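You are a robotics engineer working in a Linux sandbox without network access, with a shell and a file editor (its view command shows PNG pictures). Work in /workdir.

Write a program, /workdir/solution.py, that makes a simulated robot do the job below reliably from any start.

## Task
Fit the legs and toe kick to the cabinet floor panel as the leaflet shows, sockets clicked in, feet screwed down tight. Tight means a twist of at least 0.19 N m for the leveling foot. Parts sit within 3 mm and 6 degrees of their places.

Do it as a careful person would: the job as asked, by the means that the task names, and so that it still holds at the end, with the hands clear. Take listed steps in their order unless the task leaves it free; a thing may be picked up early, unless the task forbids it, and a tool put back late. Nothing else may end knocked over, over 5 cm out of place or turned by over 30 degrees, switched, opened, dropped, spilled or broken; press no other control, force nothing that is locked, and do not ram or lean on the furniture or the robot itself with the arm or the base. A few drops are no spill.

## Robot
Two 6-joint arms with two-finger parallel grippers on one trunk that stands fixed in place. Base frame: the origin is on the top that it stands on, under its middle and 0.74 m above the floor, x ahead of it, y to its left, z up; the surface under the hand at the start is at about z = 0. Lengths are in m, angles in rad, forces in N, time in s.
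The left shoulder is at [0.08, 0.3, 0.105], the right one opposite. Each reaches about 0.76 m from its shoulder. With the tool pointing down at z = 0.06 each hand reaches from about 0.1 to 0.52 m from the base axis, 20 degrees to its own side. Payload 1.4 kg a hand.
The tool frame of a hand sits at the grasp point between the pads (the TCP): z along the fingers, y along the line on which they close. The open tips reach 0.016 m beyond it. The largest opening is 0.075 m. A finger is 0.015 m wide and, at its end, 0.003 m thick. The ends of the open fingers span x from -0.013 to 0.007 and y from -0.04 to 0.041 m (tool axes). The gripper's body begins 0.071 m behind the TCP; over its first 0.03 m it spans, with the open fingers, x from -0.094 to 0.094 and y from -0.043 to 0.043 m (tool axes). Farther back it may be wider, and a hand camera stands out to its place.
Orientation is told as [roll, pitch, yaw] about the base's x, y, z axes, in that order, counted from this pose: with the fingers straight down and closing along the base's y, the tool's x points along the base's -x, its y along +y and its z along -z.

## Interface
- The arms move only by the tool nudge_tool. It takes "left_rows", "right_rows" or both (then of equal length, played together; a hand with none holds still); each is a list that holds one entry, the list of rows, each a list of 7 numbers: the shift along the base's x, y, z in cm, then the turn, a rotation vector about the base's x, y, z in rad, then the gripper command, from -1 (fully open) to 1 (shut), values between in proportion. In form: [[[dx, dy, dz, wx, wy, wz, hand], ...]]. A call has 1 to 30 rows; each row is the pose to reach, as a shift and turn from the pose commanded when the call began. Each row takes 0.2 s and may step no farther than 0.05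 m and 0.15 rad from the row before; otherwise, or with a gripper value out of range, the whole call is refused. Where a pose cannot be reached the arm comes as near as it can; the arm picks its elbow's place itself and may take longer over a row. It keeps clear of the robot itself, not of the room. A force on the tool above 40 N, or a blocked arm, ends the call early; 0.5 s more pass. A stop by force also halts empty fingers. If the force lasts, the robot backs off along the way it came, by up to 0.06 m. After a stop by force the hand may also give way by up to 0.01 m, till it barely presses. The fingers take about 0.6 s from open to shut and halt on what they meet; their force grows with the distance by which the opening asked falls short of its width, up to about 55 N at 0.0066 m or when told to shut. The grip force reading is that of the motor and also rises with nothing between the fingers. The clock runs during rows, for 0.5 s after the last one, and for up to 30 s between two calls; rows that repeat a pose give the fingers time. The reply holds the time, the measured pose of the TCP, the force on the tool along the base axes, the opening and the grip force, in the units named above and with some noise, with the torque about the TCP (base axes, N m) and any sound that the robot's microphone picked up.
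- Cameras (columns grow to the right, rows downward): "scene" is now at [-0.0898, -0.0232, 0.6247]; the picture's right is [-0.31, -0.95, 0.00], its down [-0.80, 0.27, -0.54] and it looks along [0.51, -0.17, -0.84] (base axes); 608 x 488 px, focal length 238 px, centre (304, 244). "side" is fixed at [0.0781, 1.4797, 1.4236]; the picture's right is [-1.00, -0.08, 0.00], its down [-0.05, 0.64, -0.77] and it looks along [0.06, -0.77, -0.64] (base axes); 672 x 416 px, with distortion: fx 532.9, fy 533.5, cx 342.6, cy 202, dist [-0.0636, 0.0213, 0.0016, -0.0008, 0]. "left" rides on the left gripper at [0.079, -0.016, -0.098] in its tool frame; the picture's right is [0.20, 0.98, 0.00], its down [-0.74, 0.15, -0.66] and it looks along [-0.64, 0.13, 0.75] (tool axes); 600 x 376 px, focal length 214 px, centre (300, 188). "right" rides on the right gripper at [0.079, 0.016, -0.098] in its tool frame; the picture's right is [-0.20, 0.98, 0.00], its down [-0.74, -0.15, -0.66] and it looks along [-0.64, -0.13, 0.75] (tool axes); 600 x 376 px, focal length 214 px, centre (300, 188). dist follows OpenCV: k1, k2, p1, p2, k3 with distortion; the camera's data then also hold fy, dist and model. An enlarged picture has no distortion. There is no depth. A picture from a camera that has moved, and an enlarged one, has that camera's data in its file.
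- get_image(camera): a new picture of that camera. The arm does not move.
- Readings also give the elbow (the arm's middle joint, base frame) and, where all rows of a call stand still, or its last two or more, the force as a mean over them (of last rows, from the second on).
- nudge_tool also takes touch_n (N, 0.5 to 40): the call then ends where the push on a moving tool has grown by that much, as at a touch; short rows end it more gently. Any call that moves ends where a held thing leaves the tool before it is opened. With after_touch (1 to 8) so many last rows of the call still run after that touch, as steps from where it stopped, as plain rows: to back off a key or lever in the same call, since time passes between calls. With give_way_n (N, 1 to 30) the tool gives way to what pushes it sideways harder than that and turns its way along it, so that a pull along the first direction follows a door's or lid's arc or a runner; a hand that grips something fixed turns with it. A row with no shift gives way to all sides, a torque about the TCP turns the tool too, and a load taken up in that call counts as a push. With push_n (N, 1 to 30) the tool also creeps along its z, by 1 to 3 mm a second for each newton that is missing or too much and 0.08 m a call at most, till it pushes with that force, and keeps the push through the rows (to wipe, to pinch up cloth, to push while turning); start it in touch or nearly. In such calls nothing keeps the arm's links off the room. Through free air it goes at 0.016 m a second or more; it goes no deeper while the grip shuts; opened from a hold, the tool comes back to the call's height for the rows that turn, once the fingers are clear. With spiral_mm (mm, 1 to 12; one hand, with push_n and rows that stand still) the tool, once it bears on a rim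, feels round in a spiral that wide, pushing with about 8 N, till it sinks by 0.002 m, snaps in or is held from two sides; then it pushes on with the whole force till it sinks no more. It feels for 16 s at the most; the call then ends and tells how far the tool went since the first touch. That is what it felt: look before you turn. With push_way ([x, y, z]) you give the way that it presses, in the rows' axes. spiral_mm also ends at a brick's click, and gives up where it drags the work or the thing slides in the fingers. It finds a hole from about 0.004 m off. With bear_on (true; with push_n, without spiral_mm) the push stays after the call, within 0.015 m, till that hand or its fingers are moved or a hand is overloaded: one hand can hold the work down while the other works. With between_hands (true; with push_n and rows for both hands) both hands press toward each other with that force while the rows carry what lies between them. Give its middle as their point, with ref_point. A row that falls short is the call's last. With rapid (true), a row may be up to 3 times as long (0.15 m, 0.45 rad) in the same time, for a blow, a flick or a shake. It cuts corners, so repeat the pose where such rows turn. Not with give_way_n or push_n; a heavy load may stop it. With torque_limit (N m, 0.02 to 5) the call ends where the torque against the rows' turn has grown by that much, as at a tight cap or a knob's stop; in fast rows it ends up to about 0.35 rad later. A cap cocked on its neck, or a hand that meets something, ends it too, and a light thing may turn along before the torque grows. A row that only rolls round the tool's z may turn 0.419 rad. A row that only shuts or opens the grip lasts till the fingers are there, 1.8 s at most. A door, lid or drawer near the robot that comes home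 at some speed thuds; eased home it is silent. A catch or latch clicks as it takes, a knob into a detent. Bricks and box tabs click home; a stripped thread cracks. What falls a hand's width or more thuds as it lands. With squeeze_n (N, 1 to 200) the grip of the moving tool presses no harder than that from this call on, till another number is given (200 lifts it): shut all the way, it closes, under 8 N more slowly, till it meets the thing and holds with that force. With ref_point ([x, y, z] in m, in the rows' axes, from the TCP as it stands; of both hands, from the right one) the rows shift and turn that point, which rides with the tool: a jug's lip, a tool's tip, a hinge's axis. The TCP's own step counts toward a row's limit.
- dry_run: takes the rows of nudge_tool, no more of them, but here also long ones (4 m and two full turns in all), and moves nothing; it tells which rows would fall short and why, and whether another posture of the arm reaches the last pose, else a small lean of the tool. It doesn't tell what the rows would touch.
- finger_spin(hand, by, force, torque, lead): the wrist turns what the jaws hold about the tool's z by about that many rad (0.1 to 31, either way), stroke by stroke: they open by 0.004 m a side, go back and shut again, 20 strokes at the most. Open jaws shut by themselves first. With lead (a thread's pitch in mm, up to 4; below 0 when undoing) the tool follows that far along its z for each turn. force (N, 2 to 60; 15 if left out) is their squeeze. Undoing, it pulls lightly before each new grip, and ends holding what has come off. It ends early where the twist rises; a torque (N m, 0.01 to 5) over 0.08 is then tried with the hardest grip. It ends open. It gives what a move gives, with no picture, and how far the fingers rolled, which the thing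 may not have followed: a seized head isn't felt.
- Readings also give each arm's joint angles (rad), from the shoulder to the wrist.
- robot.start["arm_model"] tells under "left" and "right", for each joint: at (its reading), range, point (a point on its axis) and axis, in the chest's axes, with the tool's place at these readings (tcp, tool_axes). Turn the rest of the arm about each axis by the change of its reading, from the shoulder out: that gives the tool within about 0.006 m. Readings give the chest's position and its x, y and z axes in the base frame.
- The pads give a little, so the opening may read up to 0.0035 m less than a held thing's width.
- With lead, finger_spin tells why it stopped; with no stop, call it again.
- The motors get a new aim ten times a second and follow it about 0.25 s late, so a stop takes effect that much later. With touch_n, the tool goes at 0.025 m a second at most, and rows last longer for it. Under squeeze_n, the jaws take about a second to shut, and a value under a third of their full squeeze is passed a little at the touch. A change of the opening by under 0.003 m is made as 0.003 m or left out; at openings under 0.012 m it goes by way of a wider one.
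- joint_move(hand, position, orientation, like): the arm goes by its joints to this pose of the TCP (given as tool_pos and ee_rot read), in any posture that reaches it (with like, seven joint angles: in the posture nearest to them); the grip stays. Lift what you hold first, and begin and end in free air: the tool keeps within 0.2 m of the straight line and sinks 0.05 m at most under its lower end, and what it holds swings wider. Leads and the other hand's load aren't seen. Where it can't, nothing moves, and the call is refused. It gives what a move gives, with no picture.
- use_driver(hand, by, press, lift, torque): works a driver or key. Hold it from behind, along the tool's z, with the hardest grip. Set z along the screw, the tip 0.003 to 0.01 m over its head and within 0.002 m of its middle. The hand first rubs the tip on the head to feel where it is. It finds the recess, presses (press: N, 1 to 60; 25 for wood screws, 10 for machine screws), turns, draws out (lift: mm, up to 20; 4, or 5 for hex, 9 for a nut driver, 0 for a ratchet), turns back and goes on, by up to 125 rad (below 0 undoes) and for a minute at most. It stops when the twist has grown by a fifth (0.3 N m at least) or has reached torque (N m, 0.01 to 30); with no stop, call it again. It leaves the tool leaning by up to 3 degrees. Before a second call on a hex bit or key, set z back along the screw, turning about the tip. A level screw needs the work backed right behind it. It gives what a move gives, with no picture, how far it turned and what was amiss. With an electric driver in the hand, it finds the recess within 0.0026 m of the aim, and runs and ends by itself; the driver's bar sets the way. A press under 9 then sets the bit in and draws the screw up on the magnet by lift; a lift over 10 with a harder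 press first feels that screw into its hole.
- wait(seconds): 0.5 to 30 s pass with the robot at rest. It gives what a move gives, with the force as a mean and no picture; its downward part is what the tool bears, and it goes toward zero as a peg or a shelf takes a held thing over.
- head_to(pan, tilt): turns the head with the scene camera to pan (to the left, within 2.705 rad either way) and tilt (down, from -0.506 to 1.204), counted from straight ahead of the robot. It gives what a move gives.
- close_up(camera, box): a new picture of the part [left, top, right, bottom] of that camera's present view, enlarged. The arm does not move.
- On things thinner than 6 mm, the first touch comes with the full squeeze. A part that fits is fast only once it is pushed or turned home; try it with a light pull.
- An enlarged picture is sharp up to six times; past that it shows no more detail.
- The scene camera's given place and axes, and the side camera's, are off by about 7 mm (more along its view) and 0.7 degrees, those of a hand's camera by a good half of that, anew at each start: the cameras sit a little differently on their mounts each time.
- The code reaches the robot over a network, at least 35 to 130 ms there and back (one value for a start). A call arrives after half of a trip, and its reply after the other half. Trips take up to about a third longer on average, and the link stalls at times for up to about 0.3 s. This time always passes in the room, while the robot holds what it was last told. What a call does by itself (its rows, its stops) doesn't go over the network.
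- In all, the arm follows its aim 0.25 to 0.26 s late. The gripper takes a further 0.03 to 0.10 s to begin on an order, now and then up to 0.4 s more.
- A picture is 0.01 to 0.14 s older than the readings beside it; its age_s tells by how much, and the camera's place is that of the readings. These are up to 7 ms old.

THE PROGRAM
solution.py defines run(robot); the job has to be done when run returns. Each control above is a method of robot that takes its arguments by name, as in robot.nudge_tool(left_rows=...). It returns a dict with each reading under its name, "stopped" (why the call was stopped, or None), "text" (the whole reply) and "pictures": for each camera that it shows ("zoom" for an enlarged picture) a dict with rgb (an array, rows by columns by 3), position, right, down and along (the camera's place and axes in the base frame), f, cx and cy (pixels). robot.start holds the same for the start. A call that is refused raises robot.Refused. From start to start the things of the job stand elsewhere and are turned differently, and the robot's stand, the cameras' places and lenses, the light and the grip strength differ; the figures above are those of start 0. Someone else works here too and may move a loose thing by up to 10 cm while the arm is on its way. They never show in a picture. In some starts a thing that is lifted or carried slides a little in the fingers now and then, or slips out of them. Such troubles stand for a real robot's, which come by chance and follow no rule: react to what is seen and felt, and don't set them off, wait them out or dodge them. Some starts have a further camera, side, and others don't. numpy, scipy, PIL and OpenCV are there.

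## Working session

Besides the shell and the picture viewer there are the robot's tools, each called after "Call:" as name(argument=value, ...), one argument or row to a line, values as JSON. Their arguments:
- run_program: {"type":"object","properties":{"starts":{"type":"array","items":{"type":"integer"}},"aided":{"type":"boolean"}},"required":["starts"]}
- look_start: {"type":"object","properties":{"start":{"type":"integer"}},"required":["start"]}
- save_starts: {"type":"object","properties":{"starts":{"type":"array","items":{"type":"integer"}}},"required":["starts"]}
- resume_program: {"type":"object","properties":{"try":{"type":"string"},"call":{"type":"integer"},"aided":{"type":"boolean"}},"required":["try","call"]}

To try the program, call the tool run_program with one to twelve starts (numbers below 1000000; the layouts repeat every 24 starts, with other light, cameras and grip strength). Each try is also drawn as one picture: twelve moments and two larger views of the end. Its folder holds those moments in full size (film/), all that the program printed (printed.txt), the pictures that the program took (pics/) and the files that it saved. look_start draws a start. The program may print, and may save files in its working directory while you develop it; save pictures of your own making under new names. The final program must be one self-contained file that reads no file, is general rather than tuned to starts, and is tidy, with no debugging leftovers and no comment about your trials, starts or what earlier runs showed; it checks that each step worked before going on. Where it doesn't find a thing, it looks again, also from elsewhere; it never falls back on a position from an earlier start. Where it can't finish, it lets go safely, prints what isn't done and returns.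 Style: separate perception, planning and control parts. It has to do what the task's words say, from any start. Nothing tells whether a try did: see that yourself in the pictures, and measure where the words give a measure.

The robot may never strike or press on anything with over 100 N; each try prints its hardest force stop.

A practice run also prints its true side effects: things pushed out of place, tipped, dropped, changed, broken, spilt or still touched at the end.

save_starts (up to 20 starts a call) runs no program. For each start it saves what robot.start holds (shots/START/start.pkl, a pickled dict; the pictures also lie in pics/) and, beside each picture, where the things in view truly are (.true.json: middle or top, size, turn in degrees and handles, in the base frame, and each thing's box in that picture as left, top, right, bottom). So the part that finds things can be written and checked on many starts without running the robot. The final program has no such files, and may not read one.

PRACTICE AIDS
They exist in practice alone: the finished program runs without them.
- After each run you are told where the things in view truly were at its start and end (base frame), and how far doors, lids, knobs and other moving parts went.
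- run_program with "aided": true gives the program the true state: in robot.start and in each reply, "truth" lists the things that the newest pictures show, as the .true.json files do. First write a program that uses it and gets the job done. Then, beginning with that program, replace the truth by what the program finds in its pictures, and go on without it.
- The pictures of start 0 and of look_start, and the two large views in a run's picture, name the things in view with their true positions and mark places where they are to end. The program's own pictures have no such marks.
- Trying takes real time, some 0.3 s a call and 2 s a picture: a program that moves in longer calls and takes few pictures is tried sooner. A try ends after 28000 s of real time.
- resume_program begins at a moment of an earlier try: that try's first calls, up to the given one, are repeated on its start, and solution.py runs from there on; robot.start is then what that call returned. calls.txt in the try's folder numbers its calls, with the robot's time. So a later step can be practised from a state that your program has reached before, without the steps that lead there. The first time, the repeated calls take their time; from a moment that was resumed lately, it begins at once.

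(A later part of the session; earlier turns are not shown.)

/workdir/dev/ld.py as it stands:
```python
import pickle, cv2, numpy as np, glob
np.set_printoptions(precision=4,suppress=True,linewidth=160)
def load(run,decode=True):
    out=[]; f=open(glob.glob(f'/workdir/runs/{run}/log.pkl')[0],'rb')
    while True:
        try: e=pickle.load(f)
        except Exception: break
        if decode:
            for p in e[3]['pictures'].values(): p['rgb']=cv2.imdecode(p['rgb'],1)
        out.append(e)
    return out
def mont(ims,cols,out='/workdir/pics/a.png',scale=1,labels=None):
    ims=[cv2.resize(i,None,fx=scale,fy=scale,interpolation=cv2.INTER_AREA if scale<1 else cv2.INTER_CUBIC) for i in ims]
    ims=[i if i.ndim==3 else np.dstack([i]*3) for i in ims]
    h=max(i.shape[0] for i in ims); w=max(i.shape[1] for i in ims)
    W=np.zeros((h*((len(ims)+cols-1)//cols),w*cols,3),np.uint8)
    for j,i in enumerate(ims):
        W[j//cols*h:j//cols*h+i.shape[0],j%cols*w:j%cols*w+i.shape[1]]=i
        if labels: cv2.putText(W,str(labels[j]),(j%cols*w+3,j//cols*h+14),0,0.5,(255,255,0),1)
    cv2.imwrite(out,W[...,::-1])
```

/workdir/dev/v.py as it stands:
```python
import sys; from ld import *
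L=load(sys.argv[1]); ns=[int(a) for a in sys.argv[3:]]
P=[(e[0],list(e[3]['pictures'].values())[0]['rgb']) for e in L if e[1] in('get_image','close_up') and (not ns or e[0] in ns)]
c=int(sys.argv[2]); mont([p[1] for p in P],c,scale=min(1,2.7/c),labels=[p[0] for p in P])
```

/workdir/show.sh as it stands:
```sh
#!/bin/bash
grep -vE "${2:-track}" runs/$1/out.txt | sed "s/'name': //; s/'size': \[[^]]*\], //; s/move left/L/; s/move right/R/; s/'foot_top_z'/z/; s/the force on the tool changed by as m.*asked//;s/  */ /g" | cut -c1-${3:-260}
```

Call:
run_program(
  starts=[24,25,26,27,30,32,33,35,37,39,40,46],
  aided=true,
)

```text
start 24: the program ran to its end; ended at 1558 s after 886 calls; force stops 0; side effects: none; picture: runs/036_start24/film.png
truly, at the start (base frame, m): leg post middle [0.21, -0.425, 0.057], turned -90.0 degrees; leg post middle [0.28, -0.425, 0.057], turned -90.0 degrees; leg post middle [0.35, -0.425, 0.057], turned -90.0 degrees; leg post middle [0.42, -0.425, 0.057], turned -90.0 degrees; kick board clip middle [0.378, 0.135, 0.015], turned -83.0 degrees; kick board clip middle [0.415, 0.277, 0.015], turned -80.0 degrees; toe kick board middle [0.365, 0.08, 0.042], turned 0.0 degrees; leg socket middle [0.184, 0.14, 0.019], turned -96.0 degrees; leveling foot middle [0.099, -0.442, 0.02], turned -119.0 degrees; leg socket middle [0.146, 0.218, 0.019], turned -83.0 degrees; leveling foot middle [0.138, -0.596, 0.02], turned -50.0 degrees; leg socket middle [0.268, 0.155, 0.019], turned -68.0 degrees; leveling foot middle [0.275, -0.509, 0.02], turned -80.0 degrees; leg socket middle [0.248, 0.296, 0.019], turned -22.0 degrees; leveling foot middle [0.387, -0.517, 0.02], turned -59.0 degrees; screw box middle [0.358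, -0.891, 0.238], turned -86.0 degrees
truly, at the end (base frame, m): leg post middle [0.224, -0.306, 0.075], turned -91.0 degrees; leg post middle [0.224, -0.036, 0.075], turned -32.0 degrees; leg post middle [0.355, -0.305, 0.075], turned -89.0 degrees; leg post middle [0.355, -0.035, 0.075], turned -26.0 degrees; kick board clip middle [0.37, -0.306, 0.038], turned -92.0 degrees; kick board clip middle [0.369, -0.035, 0.038], turned -90.0 degrees; toe kick board middle [0.4, -0.169, 0.062], turned 90.0 degrees; leg socket middle [0.225, -0.305, 0.027], turned -150.0 degrees; leveling foot middle [0.223, -0.306, 0.125], turned -95.0 degrees; leg socket middle [0.224, -0.035, 0.027], turned 89.0 degrees; leveling foot middle [0.356, -0.305, 0.124], turned 61.0 degrees; leg socket middle [0.355, -0.305, 0.027], turned -153.0 degrees; leveling foot middle [0.355, -0.035, 0.124], turned 25.0 degrees; leg socket middle [0.354, -0.035, 0.027], turned -150.0 degrees; leveling foot middle [0.224, -0.036, 0.124], turned 50.0 degrees; cabinet floor panel middle [0.3, -0.17, 0.009], turned -90.0 degrees
Setback: the leg socket is not where it was
All parts are fitted and the feet are tight.

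start 25: the program ran to its end; ended at 1511 s after 896 calls; force stops 0; side effects: none; picture: runs/036_start25/film.png
truly, at the start (base frame, m): leg post middle [0.21, -0.425, 0.057], turned -90.0 degrees; leg post middle [0.28, -0.425, 0.057], turned -90.0 degrees; leg post middle [0.35, -0.425, 0.057], turned -90.0 degrees; leg post middle [0.42, -0.425, 0.057], turned -90.0 degrees; kick board clip middle [0.399, 0.171, 0.015], turned -74.0 degrees; kick board clip middle [0.392, 0.279, 0.015], turned -89.0 degrees; toe kick board middle [0.365, 0.08, 0.042], turned 0.0 degrees; leg socket middle [0.149, 0.159, 0.019], turned -90.0 degrees; leveling foot middle [0.113, -0.508, 0.02], turned -76.0 degrees; leg socket middle [0.195, 0.249, 0.019], turned -96.0 degrees; leveling foot middle [0.109, -0.594, 0.02], turned -56.0 degrees; leg socket middle [0.285, 0.158, 0.019], turned -79.0 degrees; leveling foot middle [0.378, -0.549, 0.02], turned -77.0 degrees; leg socket middle [0.289, 0.273, 0.019], turned -31.0 degrees; leveling foot middle [0.264, -0.51, 0.02], turned -72.0 degrees; screw box middle [0.358, -0.891, 0.238], turned -86.0 degrees
truly, at the end (base frame, m): leg post middle [0.226, -0.305, 0.075], turned -29.0 degrees; leg post middle [0.226, -0.034, 0.075], turned -33.0 degrees; leg post middle [0.356, -0.034, 0.075], turned -30.0 degrees; leg post middle [0.355, -0.305, 0.075], turned -87.0 degrees; kick board clip middle [0.37, -0.305, 0.038], turned -90.0 degrees; kick board clip middle [0.37, -0.034, 0.038], turned -90.0 degrees; toe kick board middle [0.401, -0.17, 0.062], turned 90.0 degrees; leg socket middle [0.225, -0.304, 0.027], turned -150.0 degrees; leveling foot middle [0.226, -0.305, 0.124], turned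 58.0 degrees; leg socket middle [0.226, -0.034, 0.027], turned 149.0 degrees; leveling foot middle [0.226, -0.034, 0.124], turned 47.0 degrees; leg socket middle [0.355, -0.305, 0.027], turned 149.0 degrees; leveling foot middle [0.355, -0.305, 0.124], turned -76.0 degrees; leg socket middle [0.356, -0.035, 0.027], turned -90.0 degrees; leveling foot middle [0.356, -0.034, 0.124], turned 50.0 degrees; cabinet floor panel middle [0.3, -0.169, 0.009], turned -90.0 degrees
Setback: the panel can't be found
Setback: the panel can't be found
All parts are fitted and the feet are tight.

start 26: the program ran to its end; ended at 1661 s after 988 calls; force stops 0; side effects: none; picture: runs/036_start26/film.png
truly, at the start (base frame, m): leg post middle [0.16, -0.475, 0.057], turned -90.0 degrees; leg post middle [0.23, -0.475, 0.057], turned -90.0 degrees; leg post middle [0.3, -0.475, 0.057], turned -90.0 degrees; leg post middle [0.37, -0.475, 0.057], turned -90.0 degrees; kick board clip middle [0.434, 0.118, 0.015], turned -74.0 degrees; kick board clip middle [0.231, 0.242, 0.015], turned -77.0 degrees; toe kick board middle [0.315, 0.03, 0.042], turned 0.0 degrees; leg socket middle [0.113, 0.096, 0.019], turned -97.0 degrees; leveling foot middle [0.045, -0.485, 0.02], turned -121.0 degrees; leg socket middle [0.022, 0.151, 0.019], turned -116.0 degrees; leveling foot middle [0.152, -0.672, 0.02], turned -84.0 degrees; leg socket middle [0.225, 0.104, 0.019], turned -74.0 degrees; leveling foot middle [0.363, -0.554, 0.02], turned -78.0 degrees; leg socket middle [0.134, 0.194, 0.019], turned -41.0 degrees; leveling foot middle [0.195, -0.59, 0.02], turned -73.0 degrees; cabinet base leaflet middle [0.557, -0.327, 0.133], turned -92.0 degrees
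truly, at the end (base frame, m): leg post middle [0.175, -0.355, 0.075], turned -94.0 degrees; leg post middle [0.174, -0.085, 0.075], turned 27.0 degrees; leg post middle [0.305, -0.355, 0.075], turned -87.0 degrees; leg post middle [0.304, -0.085, 0.075], turned -29.0 degrees; kick board clip middle [0.319, -0.085, 0.038], turned -90.0 degrees; kick board clip middle [0.319, -0.355, 0.038], turned -90.0 degrees; toe kick board middle [0.35, -0.219, 0.062], turned 90.0 degrees; leg socket middle [0.305, -0.355, 0.027], turned -150.0 degrees; leveling foot middle [0.174, -0.085, 0.124], turned -22.0 degrees; leg socket middle [0.175, -0.355, 0.027], turned 90.0 degrees; leveling foot middle [0.175, -0.355, 0.124], turned -30.0 degrees; leveling foot middle [0.304, -0.085, 0.124], turned 80.0 degrees; leg socket middle [0.174, -0.085, 0.027], turned -30.0 degrees; leveling foot middle [0.305, -0.355, 0.124], turned -84.0 degrees; cabinet floor panel middle [0.249, -0.22, 0.009], turned -90.0 degrees; cabinet base leaflet middle [0.557, -0.327, 0.133], turned -92.0 degrees
Setback: the panel can't be found
Setback: the panel can't be found
Setback: the arm would meet the robot's body
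Setback: the arm would meet the robot's body
Setback: no hand can do this with the leg socket
All parts are fitted and the feet are tight.

start 27: the program ran to its end; ended at 987 s after 504 calls; force stops 0; side effects: none; picture: runs/036_start27/film.png
truly, at the start (base frame, m): leg post middle [0.21, -0.425, 0.057], turned -90.0 degrees; leg post middle [0.28, -0.425, 0.057], turned -90.0 degrees; leg post middle [0.35, -0.425, 0.057], turned -90.0 degrees; leg post middle [0.42, -0.425, 0.057], turned -90.0 degrees; kick board clip middle [0.383, 0.155, 0.015], turned -98.0 degrees; kick board clip middle [0.486, 0.231, 0.015], turned -94.0 degrees; toe kick board middle [0.365, 0.08, 0.042], turned 0.0 degrees; leg socket middle [0.122, 0.125, 0.019], turned -91.0 degrees; leveling foot middle [0.106, -0.465, 0.02], turned -71.0 degrees; leg socket middle [0.135, 0.214, 0.019], turned -70.0 degrees; leveling foot middle [0.192, -0.537, 0.02], turned -100.0 degrees; leg socket middle [0.263, 0.159, 0.019], turned -62.0 degrees; leveling foot middle [0.298, -0.516, 0.02], turned -79.0 degrees; leg socket middle [0.291, 0.249, 0.019], turned -32.0 degrees; leveling foot middle [0.29, -0.605, 0.02], turned -83.0 degrees; screw box middle [0.358, -0.891, 0.238], turned -86.0 degrees
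truly, at the end (base frame, m): leg post middle [0.222, -0.305, 0.075], turned -30.0 degrees; leg post middle [0.354, -0.035, 0.075], turned -31.0 degrees; leg post middle [0.224, -0.035, 0.075], turned 29.0 degrees; leg post middle [0.353, -0.305, 0.075], turned -91.0 degrees; kick board clip middle [0.367, -0.306, 0.037], turned -90.0 degrees; kick board clip middle [0.369, -0.035, 0.037], turned -90.0 degrees; toe kick board middle [0.455, 0.076, 0.042], turned 7.0 degrees; leg socket middle [0.355, -0.036, 0.027], turned -31.0 degrees; leveling foot middle [0.106, -0.465, 0.02], turned -71.0 degrees; leg socket middle [0.223, -0.305, 0.027], turned 150.0 degrees; leveling foot middle [0.192, -0.537, 0.02], turned -100.0 degrees; leg socket middle [0.353, -0.306, 0.027], turned -151.0 degrees; leveling foot middle [0.298, -0.516, 0.02], turned -79.0 degrees; leg socket middle [0.225, -0.035, 0.027], turned -91.0 degrees; leveling foot middle [0.29, -0.605, 0.02], turned -83.0 degrees; cabinet floor panel middle [0.299, -0.17, 0.009], turned -90.0 degrees
Setback: no hand can do this with the toe kick board
Setback: no hand can do this with the toe kick board
Setback: no hand can do this with the toe kick board
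Setback: no hand can do this with the toe kick board
Setback: no hand can do this with the toe kick board
Setback: no hand can do this with the toe kick board
Setback: no hand can do this with the toe kick board
Setback: no hand can do this with the toe kick board
Setback: no hand can do this with the toe kick board
Setback: no hand can do this with the toe kick board
Not fitted: toe kick board, leveling foot, leveling foot, leveling foot, leveling foot

start 30: the program ran to its end; ended at 422 s after 221 calls; force stops 0; side effects: none; picture: runs/036_start30/film.png
truly, at the start (base frame, m): leg post middle [0.21, -0.425, 0.057], turned -90.0 degrees; leg post middle [0.28, -0.425, 0.057], turned -90.0 degrees; leg post middle [0.42, -0.425, 0.057], turned -90.0 degrees; kick board clip middle [0.402, 0.17, 0.015], turned -79.0 degrees; kick board clip middle [0.522, 0.169, 0.015], turned -97.0 degrees; toe kick board middle [0.365, 0.08, 0.042], turned 0.0 degrees; leg socket middle [0.119, 0.058, 0.019], turned -67.0 degrees; leveling foot middle [0.131, -0.515, 0.02], turned -74.0 degrees; leg socket middle [0.208, 0.187, 0.019], turned -92.0 degrees; leveling foot middle [0.21, -0.545, 0.02], turned -84.0 degrees; leg socket middle [0.292, 0.165, 0.019], turned -68.0 degrees; leveling foot middle [0.382, -0.514, 0.02], turned -79.0 degrees; leg socket middle [0.206, 0.288, 0.019], turned -91.0 degrees; leveling foot middle [0.392, -0.628, 0.02], turned -45.0 degrees; screw box middle [0.358, -0.891, 0.238], turned -86.0 degrees; cabinet floor panel middle [0.3, -0.17, 0.009], turned -90.0 degrees
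truly, at the end (base frame, m): leg post middle [0.21, -0.425, 0.057], turned -90.0 degrees; leg post middle [0.28, -0.425, 0.057], turned -90.0 degrees; leg post middle [0.35, -0.425, 0.057], turned -90.0 degrees; leg post middle [0.42, -0.425, 0.057], turned -90.0 degrees; kick board clip middle [0.369, -0.034, 0.037], turned -90.0 degrees; kick board clip middle [0.101, -0.077, 0.015], turned -71.0 degrees; toe kick board middle [0.365, 0.08, 0.042], turned 0.0 degrees; leg socket middle [0.355, -0.305, 0.027], turned 150.0 degrees; leveling foot middle [0.131, -0.515, 0.02], turned -74.0 degrees; leg socket middle [0.355, -0.035, 0.027], turned -30.0 degrees; leveling foot middle [0.21, -0.545, 0.02], turned -84.0 degrees; leg socket middle [0.225, -0.035, 0.027], turned -151.0 degrees; leveling foot middle [0.382, -0.514, 0.02], turned -79.0 degrees; leg socket middle [0.225, -0.305, 0.027], turned 149.0 degrees; leveling foot middle [0.392, -0.628, 0.02], turned -45.0 degrees; cabinet floor panel middle [0.3, -0.17, 0.009], turned -90.0 degrees
Setback: the leg socket is not where it was
Setback: no free path
Setback: no free path
Setback: no free path
Setback: no free path
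Setback: no free path
Setback: no free path
Setback: no free path
Setback: no free path
Setback: no free path
Setback: no free path
Setback: no free path
Setback: no free path
Setback: no free path
Setback: no free path
Not fitted: kick board clip, leg post, leg post, leg post, leg post, toe kick board, leveling foot, leveling foot, leveling foot, leveling foot

start 32: the program ran to its end; ended at 1428 s after 806 calls; force stops 0; side effects: none; picture: runs/036_start32/film.png
truly, at the start (base frame, m): leg post middle [0.21, -0.425, 0.057], turned -90.0 degrees; leg post middle [0.28, -0.425, 0.057], turned -90.0 degrees; leg post middle [0.35, -0.425, 0.057], turned -90.0 degrees; leg post middle [0.42, -0.425, 0.057], turned -90.0 degrees; kick board clip middle [0.477, 0.172, 0.015], turned -71.0 degrees; kick board clip middle [0.414, 0.269, 0.015], turned -85.0 degrees; toe kick board middle [0.365, 0.08, 0.042], turned 0.0 degrees; leg socket middle [0.096, 0.077, 0.019], turned -124.0 degrees; leveling foot middle [0.098, -0.506, 0.02], turned -97.0 degrees; leg socket middle [0.177, 0.17, 0.019], turned -74.0 degrees; leveling foot middle [0.125, -0.611, 0.02], turned -70.0 degrees; leg socket middle [0.292, 0.165, 0.019], turned -68.0 degrees; leveling foot middle [0.335, -0.507, 0.02], turned -70.0 degrees; leg socket middle [0.191, 0.287, 0.019], turned -68.0 degrees; leveling foot middle [0.392, -0.634, 0.02], turned -50.0 degrees; screw box middle [0.358, -0.891, 0.238], turned -86.0 degrees
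truly, at the end (base frame, m): leg post middle [0.225, -0.305, 0.075], turned -33.0 degrees; leg post middle [0.225, -0.035, 0.075], turned 28.0 degrees; leg post middle [0.356, -0.305, 0.075], turned -87.0 degrees; leg post middle [0.355, -0.035, 0.075], turned -28.0 degrees; kick board clip middle [0.37, -0.305, 0.038], turned -90.0 degrees; kick board clip middle [0.37, -0.035, 0.038], turned -90.0 degrees; toe kick board middle [0.4, -0.169, 0.062], turned 90.0 degrees; leg socket middle [0.355, -0.035, 0.027], turned -150.0 degrees; leveling foot middle [0.225, -0.305, 0.124], turned 54.0 degrees; leg socket middle [0.356, -0.305, 0.027], turned 149.0 degrees; leveling foot middle [0.225, -0.035, 0.124], turned -11.0 degrees; leg socket middle [0.225, -0.035, 0.027], turned -90.0 degrees; leveling foot middle [0.355, -0.035, 0.124], turned 50.0 degrees; leg socket middle [0.226, -0.305, 0.027], turned 30.0 degrees; leveling foot middle [0.356, -0.305, 0.124], turned -27.0 degrees; cabinet floor panel middle [0.3, -0.17, 0.009], turned -90.0 degrees
Setback: no free path
Setback: no free path
Setback: no free path
Setback: no free path
Setback: no free path
Setback: no free path
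Setback: no free path
Setback: no free path
All parts are fitted and the feet are tight.

start 33: the program ran to its end; ended at 1418 s after 854 calls; force stops 0; side effects: none; picture: runs/036_start33/film.png
truly, at the start (base frame, m): leg post middle [0.16, -0.475, 0.057], turned -90.0 degrees; leg post middle [0.23, -0.475, 0.057], turned -90.0 degrees; leg post middle [0.3, -0.475, 0.057], turned -90.0 degrees; leg post middle [0.37, -0.475, 0.057], turned -90.0 degrees; kick board clip middle [0.473, 0.103, 0.015], turned -97.0 degrees; kick board clip middle [0.371, 0.113, 0.015], turned -117.0 degrees; toe kick board middle [0.315, 0.03, 0.042], turned 0.0 degrees; leg socket middle [0.149, 0.117, 0.019], turned -98.0 degrees; leveling foot middle [0.093, -0.539, 0.02], turned -75.0 degrees; leg socket middle [0.157, 0.215, 0.019], turned -96.0 degrees; leveling foot middle [0.076, -0.668, 0.02], turned -103.0 degrees; leg socket middle [0.237, 0.104, 0.019], turned -71.0 degrees; leveling foot middle [0.266, -0.563, 0.02], turned -69.0 degrees; leg socket middle [0.242, 0.202, 0.019], turned -57.0 degrees; leveling foot middle [0.177, -0.64, 0.02], turned -53.0 degrees; cabinet base leaflet middle [0.537, -0.306, 0.133], turned -84.0 degrees
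truly, at the end (base frame, m): leg post middle [0.175, -0.355, 0.075], turned 26.0 degrees; leg post middle [0.175, -0.085, 0.075], turned 28.0 degrees; leg post middle [0.305, -0.355, 0.075], turned -87.0 degrees; leg post middle [0.305, -0.085, 0.075], turned -28.0 degrees; kick board clip middle [0.319, -0.355, 0.038], turned -90.0 degrees; kick board clip middle [0.32, -0.085, 0.038], turned -90.0 degrees; toe kick board middle [0.35, -0.22, 0.062], turned 90.0 degrees; leg socket middle [0.305, -0.085, 0.027], turned -150.0 degrees; leveling foot middle [0.175, -0.085, 0.124], turned 75.0 degrees; leg socket middle [0.175, -0.355, 0.027], turned -30.0 degrees; leveling foot middle [0.175, -0.355, 0.124], turned -7.0 degrees; leg socket middle [0.305, -0.355, 0.027], turned -91.0 degrees; leveling foot middle [0.305, -0.085, 0.124], turned 90.0 degrees; leg socket middle [0.175, -0.085, 0.027], turned -90.0 degrees; leveling foot middle [0.305, -0.355, 0.124], turned -50.0 degrees; cabinet floor panel middle [0.25, -0.22, 0.009], turned -90.0 degrees
All parts are fitted and the feet are tight.

start 35: the program ran to its end; ended at 1344 s after 778 calls; force stops 0; side effects: none; picture: runs/036_start35/film.png
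truly, at the start (base frame, m): leg post middle [0.21, -0.225, 0.057], turned -90.0 degrees; leg post middle [0.28, -0.225, 0.057], turned -90.0 degrees; leg post middle [0.35, -0.225, 0.057], turned -90.0 degrees; leg post middle [0.42, -0.225, 0.057], turned -90.0 degrees; kick board clip middle [0.356, 0.35, 0.015], turned -95.0 degrees; kick board clip middle [0.39, 0.475, 0.015], turned -87.0 degrees; toe kick board middle [0.365, 0.28, 0.042], turned 0.0 degrees; leg socket middle [0.183, 0.339, 0.019], turned -100.0 degrees; leveling foot middle [0.13, -0.222, 0.02], turned -91.0 degrees; leg socket middle [0.196, 0.488, 0.019], turned -44.0 degrees; leveling foot middle [0.206, -0.321, 0.02], turned -100.0 degrees; leg socket middle [0.27, 0.369, 0.019], turned -83.0 degrees; leveling foot middle [0.412, -0.33, 0.02], turned -113.0 degrees; leg socket middle [0.294, 0.469, 0.019], turned -59.0 degrees; cabinet floor panel middle [0.3, 0.03, 0.009], turned -90.0 degrees; cabinet base leaflet middle [0.595, -0.024, 0.133], turned -92.0 degrees
truly, at the end (base frame, m): leg post middle [0.355, 0.165, 0.075], turned -32.0 degrees; leg post middle [0.223, -0.104, 0.075], turned -32.0 degrees; leg post middle [0.353, -0.105, 0.075], turned -91.0 degrees; leg post middle [0.224, 0.166, 0.075], turned 26.0 degrees; kick board clip middle [0.368, -0.105, 0.038], turned -89.0 degrees; kick board clip middle [0.369, 0.165, 0.038], turned -90.0 degrees; toe kick board middle [0.399, 0.03, 0.062], turned -90.0 degrees; leg socket middle [0.223, -0.104, 0.027], turned 90.0 degrees; leveling foot middle [0.223, -0.104, 0.124], turned -174.0 degrees; leg socket middle [0.224, 0.166, 0.027], turned -91.0 degrees; leveling foot middle [0.224, 0.166, 0.124], turned 25.0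 degrees; leg socket middle [0.354, 0.165, 0.027], turned -91.0 degrees; leveling foot middle [0.353, -0.105, 0.124], turned -93.0 degrees; leg socket middle [0.353, -0.105, 0.027], turned 148.0 degrees; leveling foot middle [0.355, 0.165, 0.124], turned -62.0 degrees; screw box middle [0.358, -0.691, 0.238], turned -86.0 degrees
Setback: stopped in row 4 (left hand): the held thing left the tool; the commanded pose is now the 
Setback: the arm can't take that pose from this posture
All parts are fitted and the feet are tight.

start 37: the program ran to its end; ended at 465 s after 246 calls; force stops 0; side effects: none; picture: runs/036_start37/film.png
truly, at the start (base frame, m): leg post middle [0.16, -0.475, 0.057], turned -90.0 degrees; leg post middle [0.23, -0.475, 0.057], turned -90.0 degrees; leg post middle [0.3, -0.475, 0.057], turned -90.0 degrees; leg post middle [0.37, -0.475, 0.057], turned -90.0 degrees; kick board clip middle [0.455, 0.108, 0.015], turned -90.0 degrees; kick board clip middle [0.309, 0.221, 0.015], turned -114.0 degrees; toe kick board middle [0.315, 0.03, 0.042], turned 0.0 degrees; leg socket middle [0.135, 0.103, 0.019], turned -75.0 degrees; leveling foot middle [0.063, -0.488, 0.02], turned -101.0 degrees; leg socket middle [0.032, 0.125, 0.019], turned -95.0 degrees; leveling foot middle [0.126, -0.616, 0.02], turned -91.0 degrees; leg socket middle [0.253, 0.101, 0.019], turned -86.0 degrees; leveling foot middle [0.294, -0.568, 0.02], turned -92.0 degrees; leg socket middle [0.137, 0.193, 0.019], turned -55.0 degrees; leveling foot middle [0.29, -0.666, 0.02], turned -72.0 degrees; cabinet base leaflet middle [0.56, -0.306, 0.133], turned -94.0 degrees
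truly, at the end (base frame, m): leg post middle [0.16, -0.475, 0.057], turned -90.0 degrees; leg post middle [0.23, -0.475, 0.057], turned -90.0 degrees; leg post middle [0.3, -0.475, 0.057], turned -90.0 degrees; leg post middle [0.37, -0.475, 0.057], turned -90.0 degrees; kick board clip middle [0.16, 0.123, 0.015], turned -80.0 degrees; kick board clip middle [0.318, -0.084, 0.037], turned -90.0 degrees; toe kick board middle [0.315, 0.03, 0.042], turned 0.0 degrees; leg socket middle [0.174, -0.085, 0.027], turned -90.0 degrees; leveling foot middle [0.063, -0.488, 0.02], turned -101.0 degrees; leg socket middle [0.175, -0.355, 0.027], turned -30.0 degrees; leveling foot middle [0.126, -0.616, 0.02], turned -91.0 degrees; leg socket middle [0.304, -0.085, 0.027], turned -30.0 degrees; leveling foot middle [0.294, -0.568, 0.02], turned -92.0 degrees; leg socket middle [0.304, -0.355, 0.028], turned 89.0 degrees; leveling foot middle [0.29, -0.666, 0.02], turned -72.0 degrees; cabinet floor panel middle [0.249, -0.22, 0.009], turned -90.0 degrees
Setback: the leg socket is not where it was
Setback: no free path
Setback: no free path
Setback: no free path
Setback: no free path
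Setback: no free path
Setback: no free path
Setback: no free path
Setback: no free path
Setback: no free path
Setback: no free path
Setback: no free path
Setback: no free path
Setback: no free path
Setback: no free path
Not fitted: kick board clip, leg post, leg post, leg post, leg post, toe kick board, leveling foot, leveling foot, leveling foot, leveling foot

start 39: the program ran to its end; ended at 1523 s after 866 calls; force stops 0; side effects: none; picture: runs/036_start39/film.png
truly, at the start (base frame, m): leg post middle [0.21, -0.425, 0.057], turned -90.0 degrees; leg post middle [0.28, -0.425, 0.057], turned -90.0 degrees; leg post middle [0.35, -0.425, 0.057], turned -90.0 degrees; leg post middle [0.42, -0.425, 0.057], turned -90.0 degrees; kick board clip middle [0.462, 0.178, 0.015], turned -89.0 degrees; kick board clip middle [0.475, 0.248, 0.015], turned -92.0 degrees; toe kick board middle [0.365, 0.08, 0.042], turned 0.0 degrees; leg socket middle [0.156, 0.151, 0.019], turned -108.0 degrees; leveling foot middle [0.112, -0.494, 0.02], turned -96.0 degrees; leg socket middle [0.193, 0.245, 0.019], turned -103.0 degrees; leveling foot middle [0.155, -0.598, 0.02], turned -43.0 degrees; leg socket middle [0.276, 0.163, 0.019], turned -68.0 degrees; leveling foot middle [0.253, -0.517, 0.02], turned -92.0 degrees; leg socket middle [0.281, 0.275, 0.019], turned -92.0 degrees; leveling foot middle [0.374, -0.569, 0.02], turned -76.0 degrees; screw box middle [0.358, -0.891, 0.238], turned -86.0 degrees
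truly, at the end (base frame, m): leg post middle [0.224, -0.305, 0.075], turned -93.0 degrees; leg post middle [0.225, -0.035, 0.075], turned 28.0 degrees; leg post middle [0.355, -0.305, 0.075], turned -87.0 degrees; leg post middle [0.355, -0.035, 0.075], turned -26.0 degrees; kick board clip middle [0.37, -0.305, 0.038], turned -90.0 degrees; kick board clip middle [0.369, -0.035, 0.038], turned -90.0 degrees; toe kick board middle [0.4, -0.169, 0.062], turned 90.0 degrees; leg socket middle [0.225, -0.035, 0.027], turned -150.0 degrees; leveling foot middle [0.224, -0.305, 0.124], turned 37.0 degrees; leg socket middle [0.355, -0.305, 0.027], turned 149.0 degrees; leveling foot middle [0.225, -0.035, 0.124], turned 18.0 degrees; leg socket middle [0.355, -0.035, 0.027], turned -30.0 degrees; leveling foot middle [0.355, -0.035, 0.124], turned 41.0 degrees; leg socket middle [0.225, -0.305, 0.027], turned -91.0 degrees; leveling foot middle [0.355, -0.305, 0.124], turned -91.0 degrees; cabinet floor panel middle [0.3, -0.17, 0.009], turned -90.0 degrees
Setback: the leg socket is not where it was
Setback: no hand can do this with the leg socket
Setback: no free path
Setback: no free path
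Setback: no free path
Setback: no free path
Setback: no free path
Setback: no free path
Setback: no free path
Setback: the toe kick board doesn't sit in its place
All parts are fitted and the feet are tight.

start 40: the program ran to its end; ended at 1408 s after 869 calls; force stops 0; side effects: none; picture: runs/036_start40/film.png
truly, at the start (base frame, m): leg post middle [0.16, -0.475, 0.057], turned -90.0 degrees; leg post middle [0.23, -0.475, 0.057], turned -90.0 degrees; leg post middle [0.3, -0.475, 0.057], turned -90.0 degrees; leg post middle [0.37, -0.475, 0.057], turned -90.0 degrees; kick board clip middle [0.363, 0.116, 0.015], turned -63.0 degrees; kick board clip middle [0.305, 0.253, 0.015], turned -99.0 degrees; toe kick board middle [0.315, 0.03, 0.042], turned 0.0 degrees; leg socket middle [0.141, 0.096, 0.019], turned -102.0 degrees; leveling foot middle [0.139, -0.574, 0.02], turned -91.0 degrees; leg socket middle [0.037, 0.129, 0.019], turned -78.0 degrees; leveling foot middle [0.027, -0.514, 0.02], turned -108.0 degrees; leg socket middle [0.226, 0.106, 0.019], turned -69.0 degrees; leveling foot middle [0.276, -0.562, 0.02], turned -80.0 degrees; leveling foot middle [0.335, -0.666, 0.02], turned -59.0 degrees; cabinet base leaflet middle [0.554, -0.342, 0.133], turned -86.0 degrees; cabinet floor panel middle [0.25, -0.22, 0.009], turned -90.0 degrees
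truly, at the end (base frame, m): leg post middle [0.174, -0.356, 0.075], turned 22.0 degrees; leg post middle [0.175, -0.086, 0.075], turned 30.0 degrees; leg post middle [0.304, -0.085, 0.075], turned -27.0 degrees; leg post middle [0.305, -0.356, 0.075], turned -90.0 degrees; kick board clip middle [0.319, -0.356, 0.038], turned -90.0 degrees; kick board clip middle [0.319, -0.085, 0.038], turned -90.0 degrees; toe kick board middle [0.35, -0.221, 0.062], turned 90.0 degrees; leg socket middle [0.304, -0.085, 0.027], turned -150.0 degrees; leveling foot middle [0.305, -0.085, 0.124], turned 120.0 degrees; leg socket middle [0.174, -0.086, 0.027], turned 150.0 degrees; leveling foot middle [0.305, -0.356, 0.124], turned 47.0 degrees; leg socket middle [0.174, -0.355, 0.027], turned 145.0 degrees; leveling foot middle [0.175, -0.086, 0.124], turned 16.0 degrees; leg socket middle [0.304, -0.355, 0.027], turned 90.0 degrees; leveling foot middle [0.174, -0.356, 0.124], turned -19.0 degrees; cabinet floor panel middle [0.249, -0.22, 0.009], turned -90.0 degrees
Setback: the fingers don't get round the leg socket
Setback: the leg socket is not where it was
Setback: the leveling foot is not where it was
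All parts are fitted and the feet are tight.

start 46: the program ran to its end; ended at 1439 s after 857 calls; force stops 0; side effects: none; picture: runs/036_start46/film.png
truly, at the start (base frame, m): leg post middle [0.21, -0.425, 0.057], turned -90.0 degrees; leg post middle [0.28, -0.425, 0.057], turned -90.0 degrees; leg post middle [0.35, -0.425, 0.057], turned -90.0 degrees; leg post middle [0.42, -0.425, 0.057], turned -90.0 degrees; kick board clip middle [0.443, 0.16, 0.015], turned -68.0 degrees; kick board clip middle [0.402, 0.253, 0.015], turned -117.0 degrees; toe kick board middle [0.365, 0.08, 0.042], turned 0.0 degrees; leg socket middle [0.099, 0.079, 0.019], turned -68.0 degrees; leveling foot middle [0.141, -0.493, 0.02], turned -99.0 degrees; leg socket middle [0.158, 0.208, 0.019], turned -102.0 degrees; leveling foot middle [0.188, -0.616, 0.02], turned -72.0 degrees; leg socket middle [0.294, 0.158, 0.019], turned -85.0 degrees; leveling foot middle [0.292, -0.508, 0.02], turned -77.0 degrees; leg socket middle [0.264, 0.241, 0.019], turned -58.0 degrees; leveling foot middle [0.389, -0.548, 0.02], turned -57.0 degrees; screw box middle [0.358, -0.891, 0.238], turned -86.0 degrees
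truly, at the end (base frame, m): leg post middle [0.224, -0.305, 0.075], turned -34.0 degrees; leg post middle [0.224, -0.035, 0.075], turned -32.0 degrees; leg post middle [0.354, -0.305, 0.075], turned -87.0 degrees; leg post middle [0.355, -0.035, 0.075], turned -27.0 degrees; kick board clip middle [0.369, -0.305, 0.038], turned -90.0 degrees; kick board clip middle [0.369, -0.035, 0.038], turned -90.0 degrees; toe kick board middle [0.4, -0.169, 0.062], turned 90.0 degrees; leg socket middle [0.354, -0.305, 0.027], turned -30.0 degrees; leveling foot middle [0.224, -0.305, 0.124], turned 42.0 degrees; leg socket middle [0.224, -0.305, 0.027], turned -90.0 degrees; leveling foot middle [0.224, -0.035, 0.124], turned -22.0 degrees; leg socket middle [0.224, -0.035, 0.027], turned -90.0 degrees; leveling foot middle [0.355, -0.035, 0.124], turned 36.0 degrees; leg socket middle [0.354, -0.035, 0.027], turned -90.0 degrees; leveling foot middle [0.354, -0.305, 0.124], turned -79.0 degrees; cabinet floor panel middle [0.299, -0.17, 0.009], turned -90.0 degrees
Setback: the leg socket is not where it was
Setback: no free path
All parts are fitted and the feet are tight.
```

```bash
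cd /workdir; cat dev/show.sh; cd dev; for s in 30 37 32 39 46; do echo "== $s"; grep -n "CARRY\|SETBACK\|DRAG\|REFUSED\|checkpoint" ../runs/036_start$s/out.txt | grep -B4 -m1 -A3 "no free path" | cut -c1-170; done; echo == 27; grep -n "toe kick\|SETBACK\|checkpoint" ../runs/036_start27/out.txt | grep -v " try " | tail -70 | head -50 | cut -c1-190
```

```text
== 30
425:[174 462s] CARRY left kick board clip [ 0.4   0.17 -0.  ] [ 0.37 -0.03  0.02] True 8.830665633404369 [ -3.49 -19.8  -19.8 ]
478:[202 529s] checkpoint 202 []
479:[202 530s] CARRY left kick board clip [ 0.52  0.18 -0.  ] [ 0.1  -0.08  0.  ] False 13.852685487025997 [  0. -10.   0.]
505:[221 563s] CARRY right kick board clip [ 0.1  -0.08  0.  ] [ 0.37 -0.3   0.02] True 7.68761122534096 [  0. -10.   0.]
506:[221 582s] SETBACK no free path 
507:[221 582s] checkpoint 221 []
508:[221 582s] CARRY right kick board clip [ 0.1  -0.08  0.  ] [ 0.37 -0.3   0.02] True 8.157855366377113 [ 0.87 -9.97  9.97]
509:[221 607s] SETBACK no free path 
== 37
465:[198 515s] CARRY left kick board clip [ 0.29  0.23 -0.  ] [ 0.3  -0.09  0.02] True 8.85773170874612 [ -3.49 -19.8  -19.8 ]
520:[226 577s] checkpoint 226 []
521:[226 579s] CARRY left kick board clip [ 0.44  0.11 -0.  ] [0.14 0.12 0.  ] False 13.440374978690738 [  0. -10.   0.]
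551:[246 615s] CARRY right kick board clip [0.14 0.12 0.  ] [ 0.3  -0.36  0.02] True 8.064719667527578 [  0. -10.   0.]
552:[246 647s] SETBACK no free path 
553:[246 647s] checkpoint 246 []
554:[246 648s] CARRY right kick board clip [0.14 0.12 0.  ] [ 0.3  -0.36  0.02] True 8.58990997844097 [  0. -10.   0.]
555:[246 675s] SETBACK no free path 
== 32
422:[187 463s] CARRY left kick board clip [ 0.39  0.28 -0.  ] [ 0.35 -0.03  0.02] True 7.869698741280017 [ -1.75  -9.9  -19.95]
475:[216 532s] checkpoint 216 []
476:[216 532s] CARRY left kick board clip [ 0.46  0.18 -0.  ] [ 0.1 -0.1  0. ] False 11.80554366965645 [ 0.  0. 20.]
504:[235 569s] CARRY right kick board clip [ 0.1 -0.1  0. ] [ 0.35 -0.3   0.02] True 6.95420035656589 [ 0.  0. 10.]
505:[235 584s] SETBACK no free path 
506:[235 584s] checkpoint 235 []
507:[235 585s] CARRY right kick board clip [ 0.1 -0.1  0. ] [ 0.35 -0.3   0.02] True 7.501728504406109 [ 0.  0. 10.]
508:[235 604s] SETBACK no free path 
== 39
305:[126 307s] CARRY left leg socket [ 0.09  0.12 -0.  ] [ 0.22 -0.03  0.01] True 2.872135702117138 [  0.   0. -10.]
356:[152 366s] checkpoint 152 []
366:[154 372s] CARRY left leg socket [ 0.28  0.28 -0.  ] [ 0.1  -0.08  0.  ] False 6.60162800261668 [ 0.  0. 10.]
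391:[172 405s] CARRY right leg socket [ 0.1  -0.08  0.  ] [ 0.22 -0.3   0.01] True 3.238448271948249 [ 0.  0. 20.]
392:[172 420s] SETBACK no free path 
393:[172 420s] checkpoint 172 []
394:[172 420s] CARRY right leg socket [ 0.1  -0.08  0.  ] [ 0.22 -0.3   0.01] True 3.51724411915873 [ 0.  0. 40.]
395:[172 433s] SETBACK no free path 
== 46
476:[218 549s] CARRY left kick board clip [ 0.38  0.26 -0.  ] [ 0.34 -0.04  0.02] True 7.997578713967828 [ -1.75  -9.9  -19.95]
531:[248 624s] checkpoint 248 []
532:[248 632s] CARRY left kick board clip [ 0.42  0.15 -0.  ] [ 0.1 -0.1  0. ] False 11.680461782300547 [ 0.  0. 20.]
560:[268 669s] CARRY right kick board clip [ 0.1 -0.1  0. ] [ 0.34 -0.31  0.02] True 6.778846086359186 [ 0.  0. 10.]
561:[268 708s] SETBACK no free path 
562:[268 708s] checkpoint 268 []
563:[268 709s] CARRY right kick board clip [ 0.1 -0.1  0. ] [ 0.34 -0.31  0.02] True 7.339895612983488 [ 0.  0. 10.]
623:[295 779s] checkpoint 295 []
== 27
652:[241 634s] checkpoint 241 []
722:[276 723s] checkpoint 276 []
803:[303 784s] checkpoint 303 []
867:[330 837s] checkpoint 330 []
945:[359 898s] checkpoint 359 []
1034:[391 958s] checkpoint 391 []
1035:[391 958s] SETBACK no hand can do this with the toe kick board 
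1036:[391 958s] checkpoint 391 []
1050:[394 963s] missing ['toe kick board']
1059:[397 969s] missing ['toe kick board']
1074:[400 974s] missing ['toe kick board']
1086:[402 978s] missing ['toe kick board']
1098:[405 984s]     FOUND toe kick board q 0.87 n 240 s 0.6 d 0.36 [454  79   4] True err [-1.1  2.8 -0. ] yaw 0.3 tilt 0/0.2
1100:[405 984s] SETBACK no hand can do this with the toe kick board 
1101:[405 984s] checkpoint 405 []
1113:[407 988s]     FOUND toe kick board q 0.78 n 197 s 1.0 d 0.51 [452  80   4] True err [-3.1  3.7  0. ] yaw 0.7 tilt 0/0.3
1115:[407 988s] SETBACK no hand can do this with the toe kick board 
1116:[407 988s] checkpoint 407 []
1130:[409 992s] missing ['toe kick board', 'leaflet']
1149:[412 1000s] missing ['toe kick board', 'leaflet']
1170:[414 1006s] missing ['toe kick board']
1179:[417 1012s] missing ['toe kick board']
1187:[419 1015s]     FOUND toe kick board q 0.84 n 260 s 3.7 d 0.48 [455  79   4] True err [-0.3  2.9  0.2] yaw 0.9 tilt 0/0.5
1190:[419 1015s] SETBACK no hand can do this with the toe kick board 
1191:[419 1016s] checkpoint 419 []
1202:[422 1022s] missing ['toe kick board']
1209:[425 1030s] missing ['toe kick board', 'leaflet']
1230:[428 1037s] missing ['toe kick board']
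1246:[430 1042s] missing ['toe kick board']
1254:[433 1049s] missing ['toe kick board']
1269:[436 1055s] missing ['toe kick board']
1281:[438 1060s] missing ['toe kick board']
1291:[441 1066s]     FOUND toe kick board q 0.85 n 260 s 3.2 d 0.36 [453  81   4] True err [-2.3  4.5 -0. ] yaw 0.8 tilt 0/0.5
1294:[441 1066s] SETBACK no hand can do this with the toe kick board 
1295:[441 1066s] checkpoint 441 []
1309:[443 1071s] missing ['toe kick board']
1321:[445 1076s]     FOUND toe kick board q 0.81 n 260 s 1.8 d 0.33 [454  81   4] True err [-1.2  4.6  0.1] yaw 0.9 tilt 0/0.3
1324:[445 1076s] SETBACK no hand can do this with the toe kick board 
1325:[445 1076s] checkpoint 445 []
1339:[447 1082s] missing ['toe kick board']
1352:[449 1087s] missing ['toe kick board']
1360:[451 1091s] missing ['toe kick board']
1374:[454 1099s] missing ['toe kick board']
1383:[457 1107s] missing ['toe kick board']
1401:[460 1113s] missing ['toe kick board']
1408:[462 1119s] missing ['toe kick board']
1423:[465 1126s] missing ['toe kick board']
1432:[468 1133s] missing ['toe kick board']
1444:[471 1138s] missing ['toe kick board', 'leaflet']
1461:[474 1145s] missing ['toe kick board']cat: dev/show.sh: No such file or directory
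```

```bash
cd /workdir && ls runs/036_start27/film | head -30; grep -n "toe kick" runs/036_start27/out.txt | grep -v " try " | head -8 | cut -c1-170
```

```text
00_0s.png
01_36s.png
02_79s.png
03_110s.png
04_167s.png
05_238s.png
06_329s.png
07_460s.png
08_635s.png
09_746s.png
10_875s.png
11_987s.png
6:[3 5s] missing ['floor panel', 'toe kick board', 'leaflet', 'leg socket', 'leg socket', 'leg socket', 'leg socket', 'kick board clip', 'kick board clip', 'leg post', 'l
9:[6 10s] missing ['floor panel', 'toe kick board', 'leaflet', 'leg socket', 'leg socket', 'leg socket', 'leg socket', 'kick board clip', 'kick board clip', 'leg post', '
12:[9 14s] missing ['floor panel', 'toe kick board', 'leaflet', 'leg socket', 'leg socket', 'leg socket', 'leg socket', 'kick board clip', 'kick board clip', 'leg post', 
15:[12 19s] missing ['floor panel', 'toe kick board', 'leaflet', 'leg socket', 'leg socket', 'leg socket', 'leg socket', 'kick board clip', 'kick board clip', 'leg post',
18:[15 23s] missing ['floor panel', 'toe kick board', 'leaflet', 'leg socket', 'leg socket', 'leg socket', 'leg socket', 'kick board clip', 'kick board clip', 'leg post',
21:[18 27s] missing ['floor panel', 'toe kick board', 'leaflet', 'leg socket', 'leg socket', 'leg socket', 'leg socket', 'kick board clip', 'kick board clip', 'leg post',
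25:[20 32s] missing ['toe kick board', 'leaflet', 'leg socket', 'leg socket', 'leg socket', 'leg socket', 'kick board clip', 'kick board clip', 'leg post', 'leg post', 'l
65:[40 85s] missing ['toe kick board', 'leaflet', 'leg socket', 'leg socket', 'leg socket', 'leg socket', 'kick board clip', 'kick board clip', 'leg post', 'leg post', 'l
```

View /workdir/runs/036_start27/film.png

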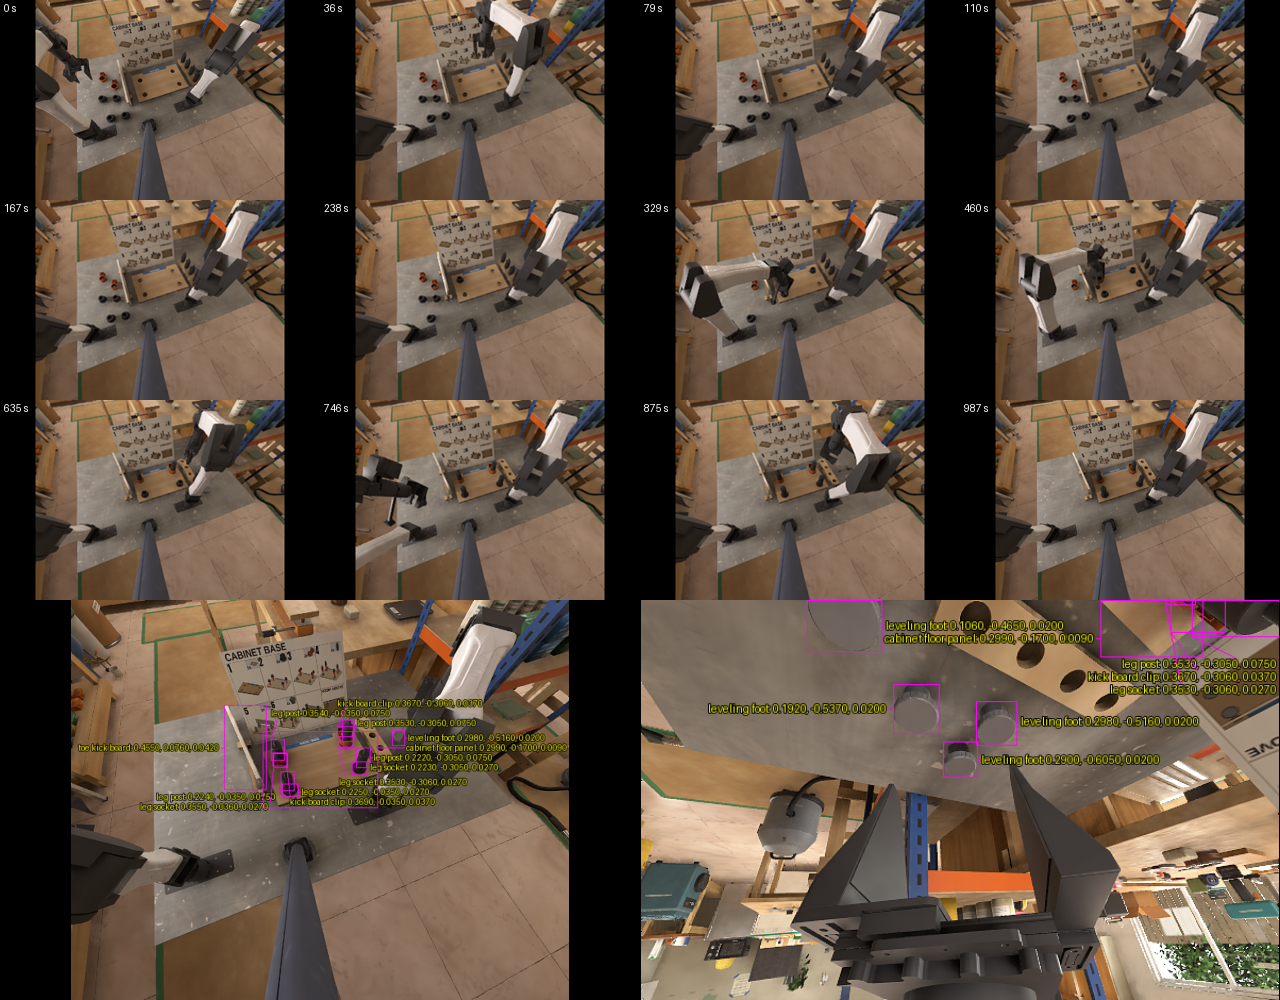

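```bash
cd /workdir/dev && grep -n "FOUND toe" ../runs/036_start27/out.txt | head -3 | cut -c1-150; python - <<'E'
from ld import *
L=load('036_start27',False)
prev=None
for e in L:
    for t in e[3].get('truth') or []:
        if 'toe' in t['name'] and (t['centre'],t['yaw'])!=prev: prev=(t['centre'],t['yaw']); print(e[0],e[1],e[3].get('t'),t['centre'],t['yaw'])
E
python v.py 036_start27 2 405 419 441 445
```

```text
468:[143 414s]     FOUND toe kick board q 0.91 n 260 s 2.5 d 0.35 [453  79   4] True err [-2.3  3.5  0.1] yaw 1.0 tilt 0/0.5
1098:[405 984s]     FOUND toe kick board q 0.87 n 240 s 0.6 d 0.36 [454  79   4] True err [-1.1  2.8 -0. ] yaw 0.3 tilt 0/0.2
1113:[407 988s]     FOUND toe kick board q 0.78 n 197 s 1.0 d 0.51 [452  80   4] True err [-3.1  3.7  0. ] yaw 0.7 tilt 0/0.3
0 start 0.0 [0.365, 0.08, 0.042] 0.0
86 nudge_tool 201.7 [0.454, 0.072, 0.042] 0.0
113 nudge_tool 258.2 [0.455, 0.073, 0.042] 1.0
142 nudge_tool 312.0 [0.455, 0.076, 0.042] 7.0
```

View /workdir/dev/pics/a.png

```text
The path /workdir/dev/pics/a.png does not exist. Please provide a valid path.
```

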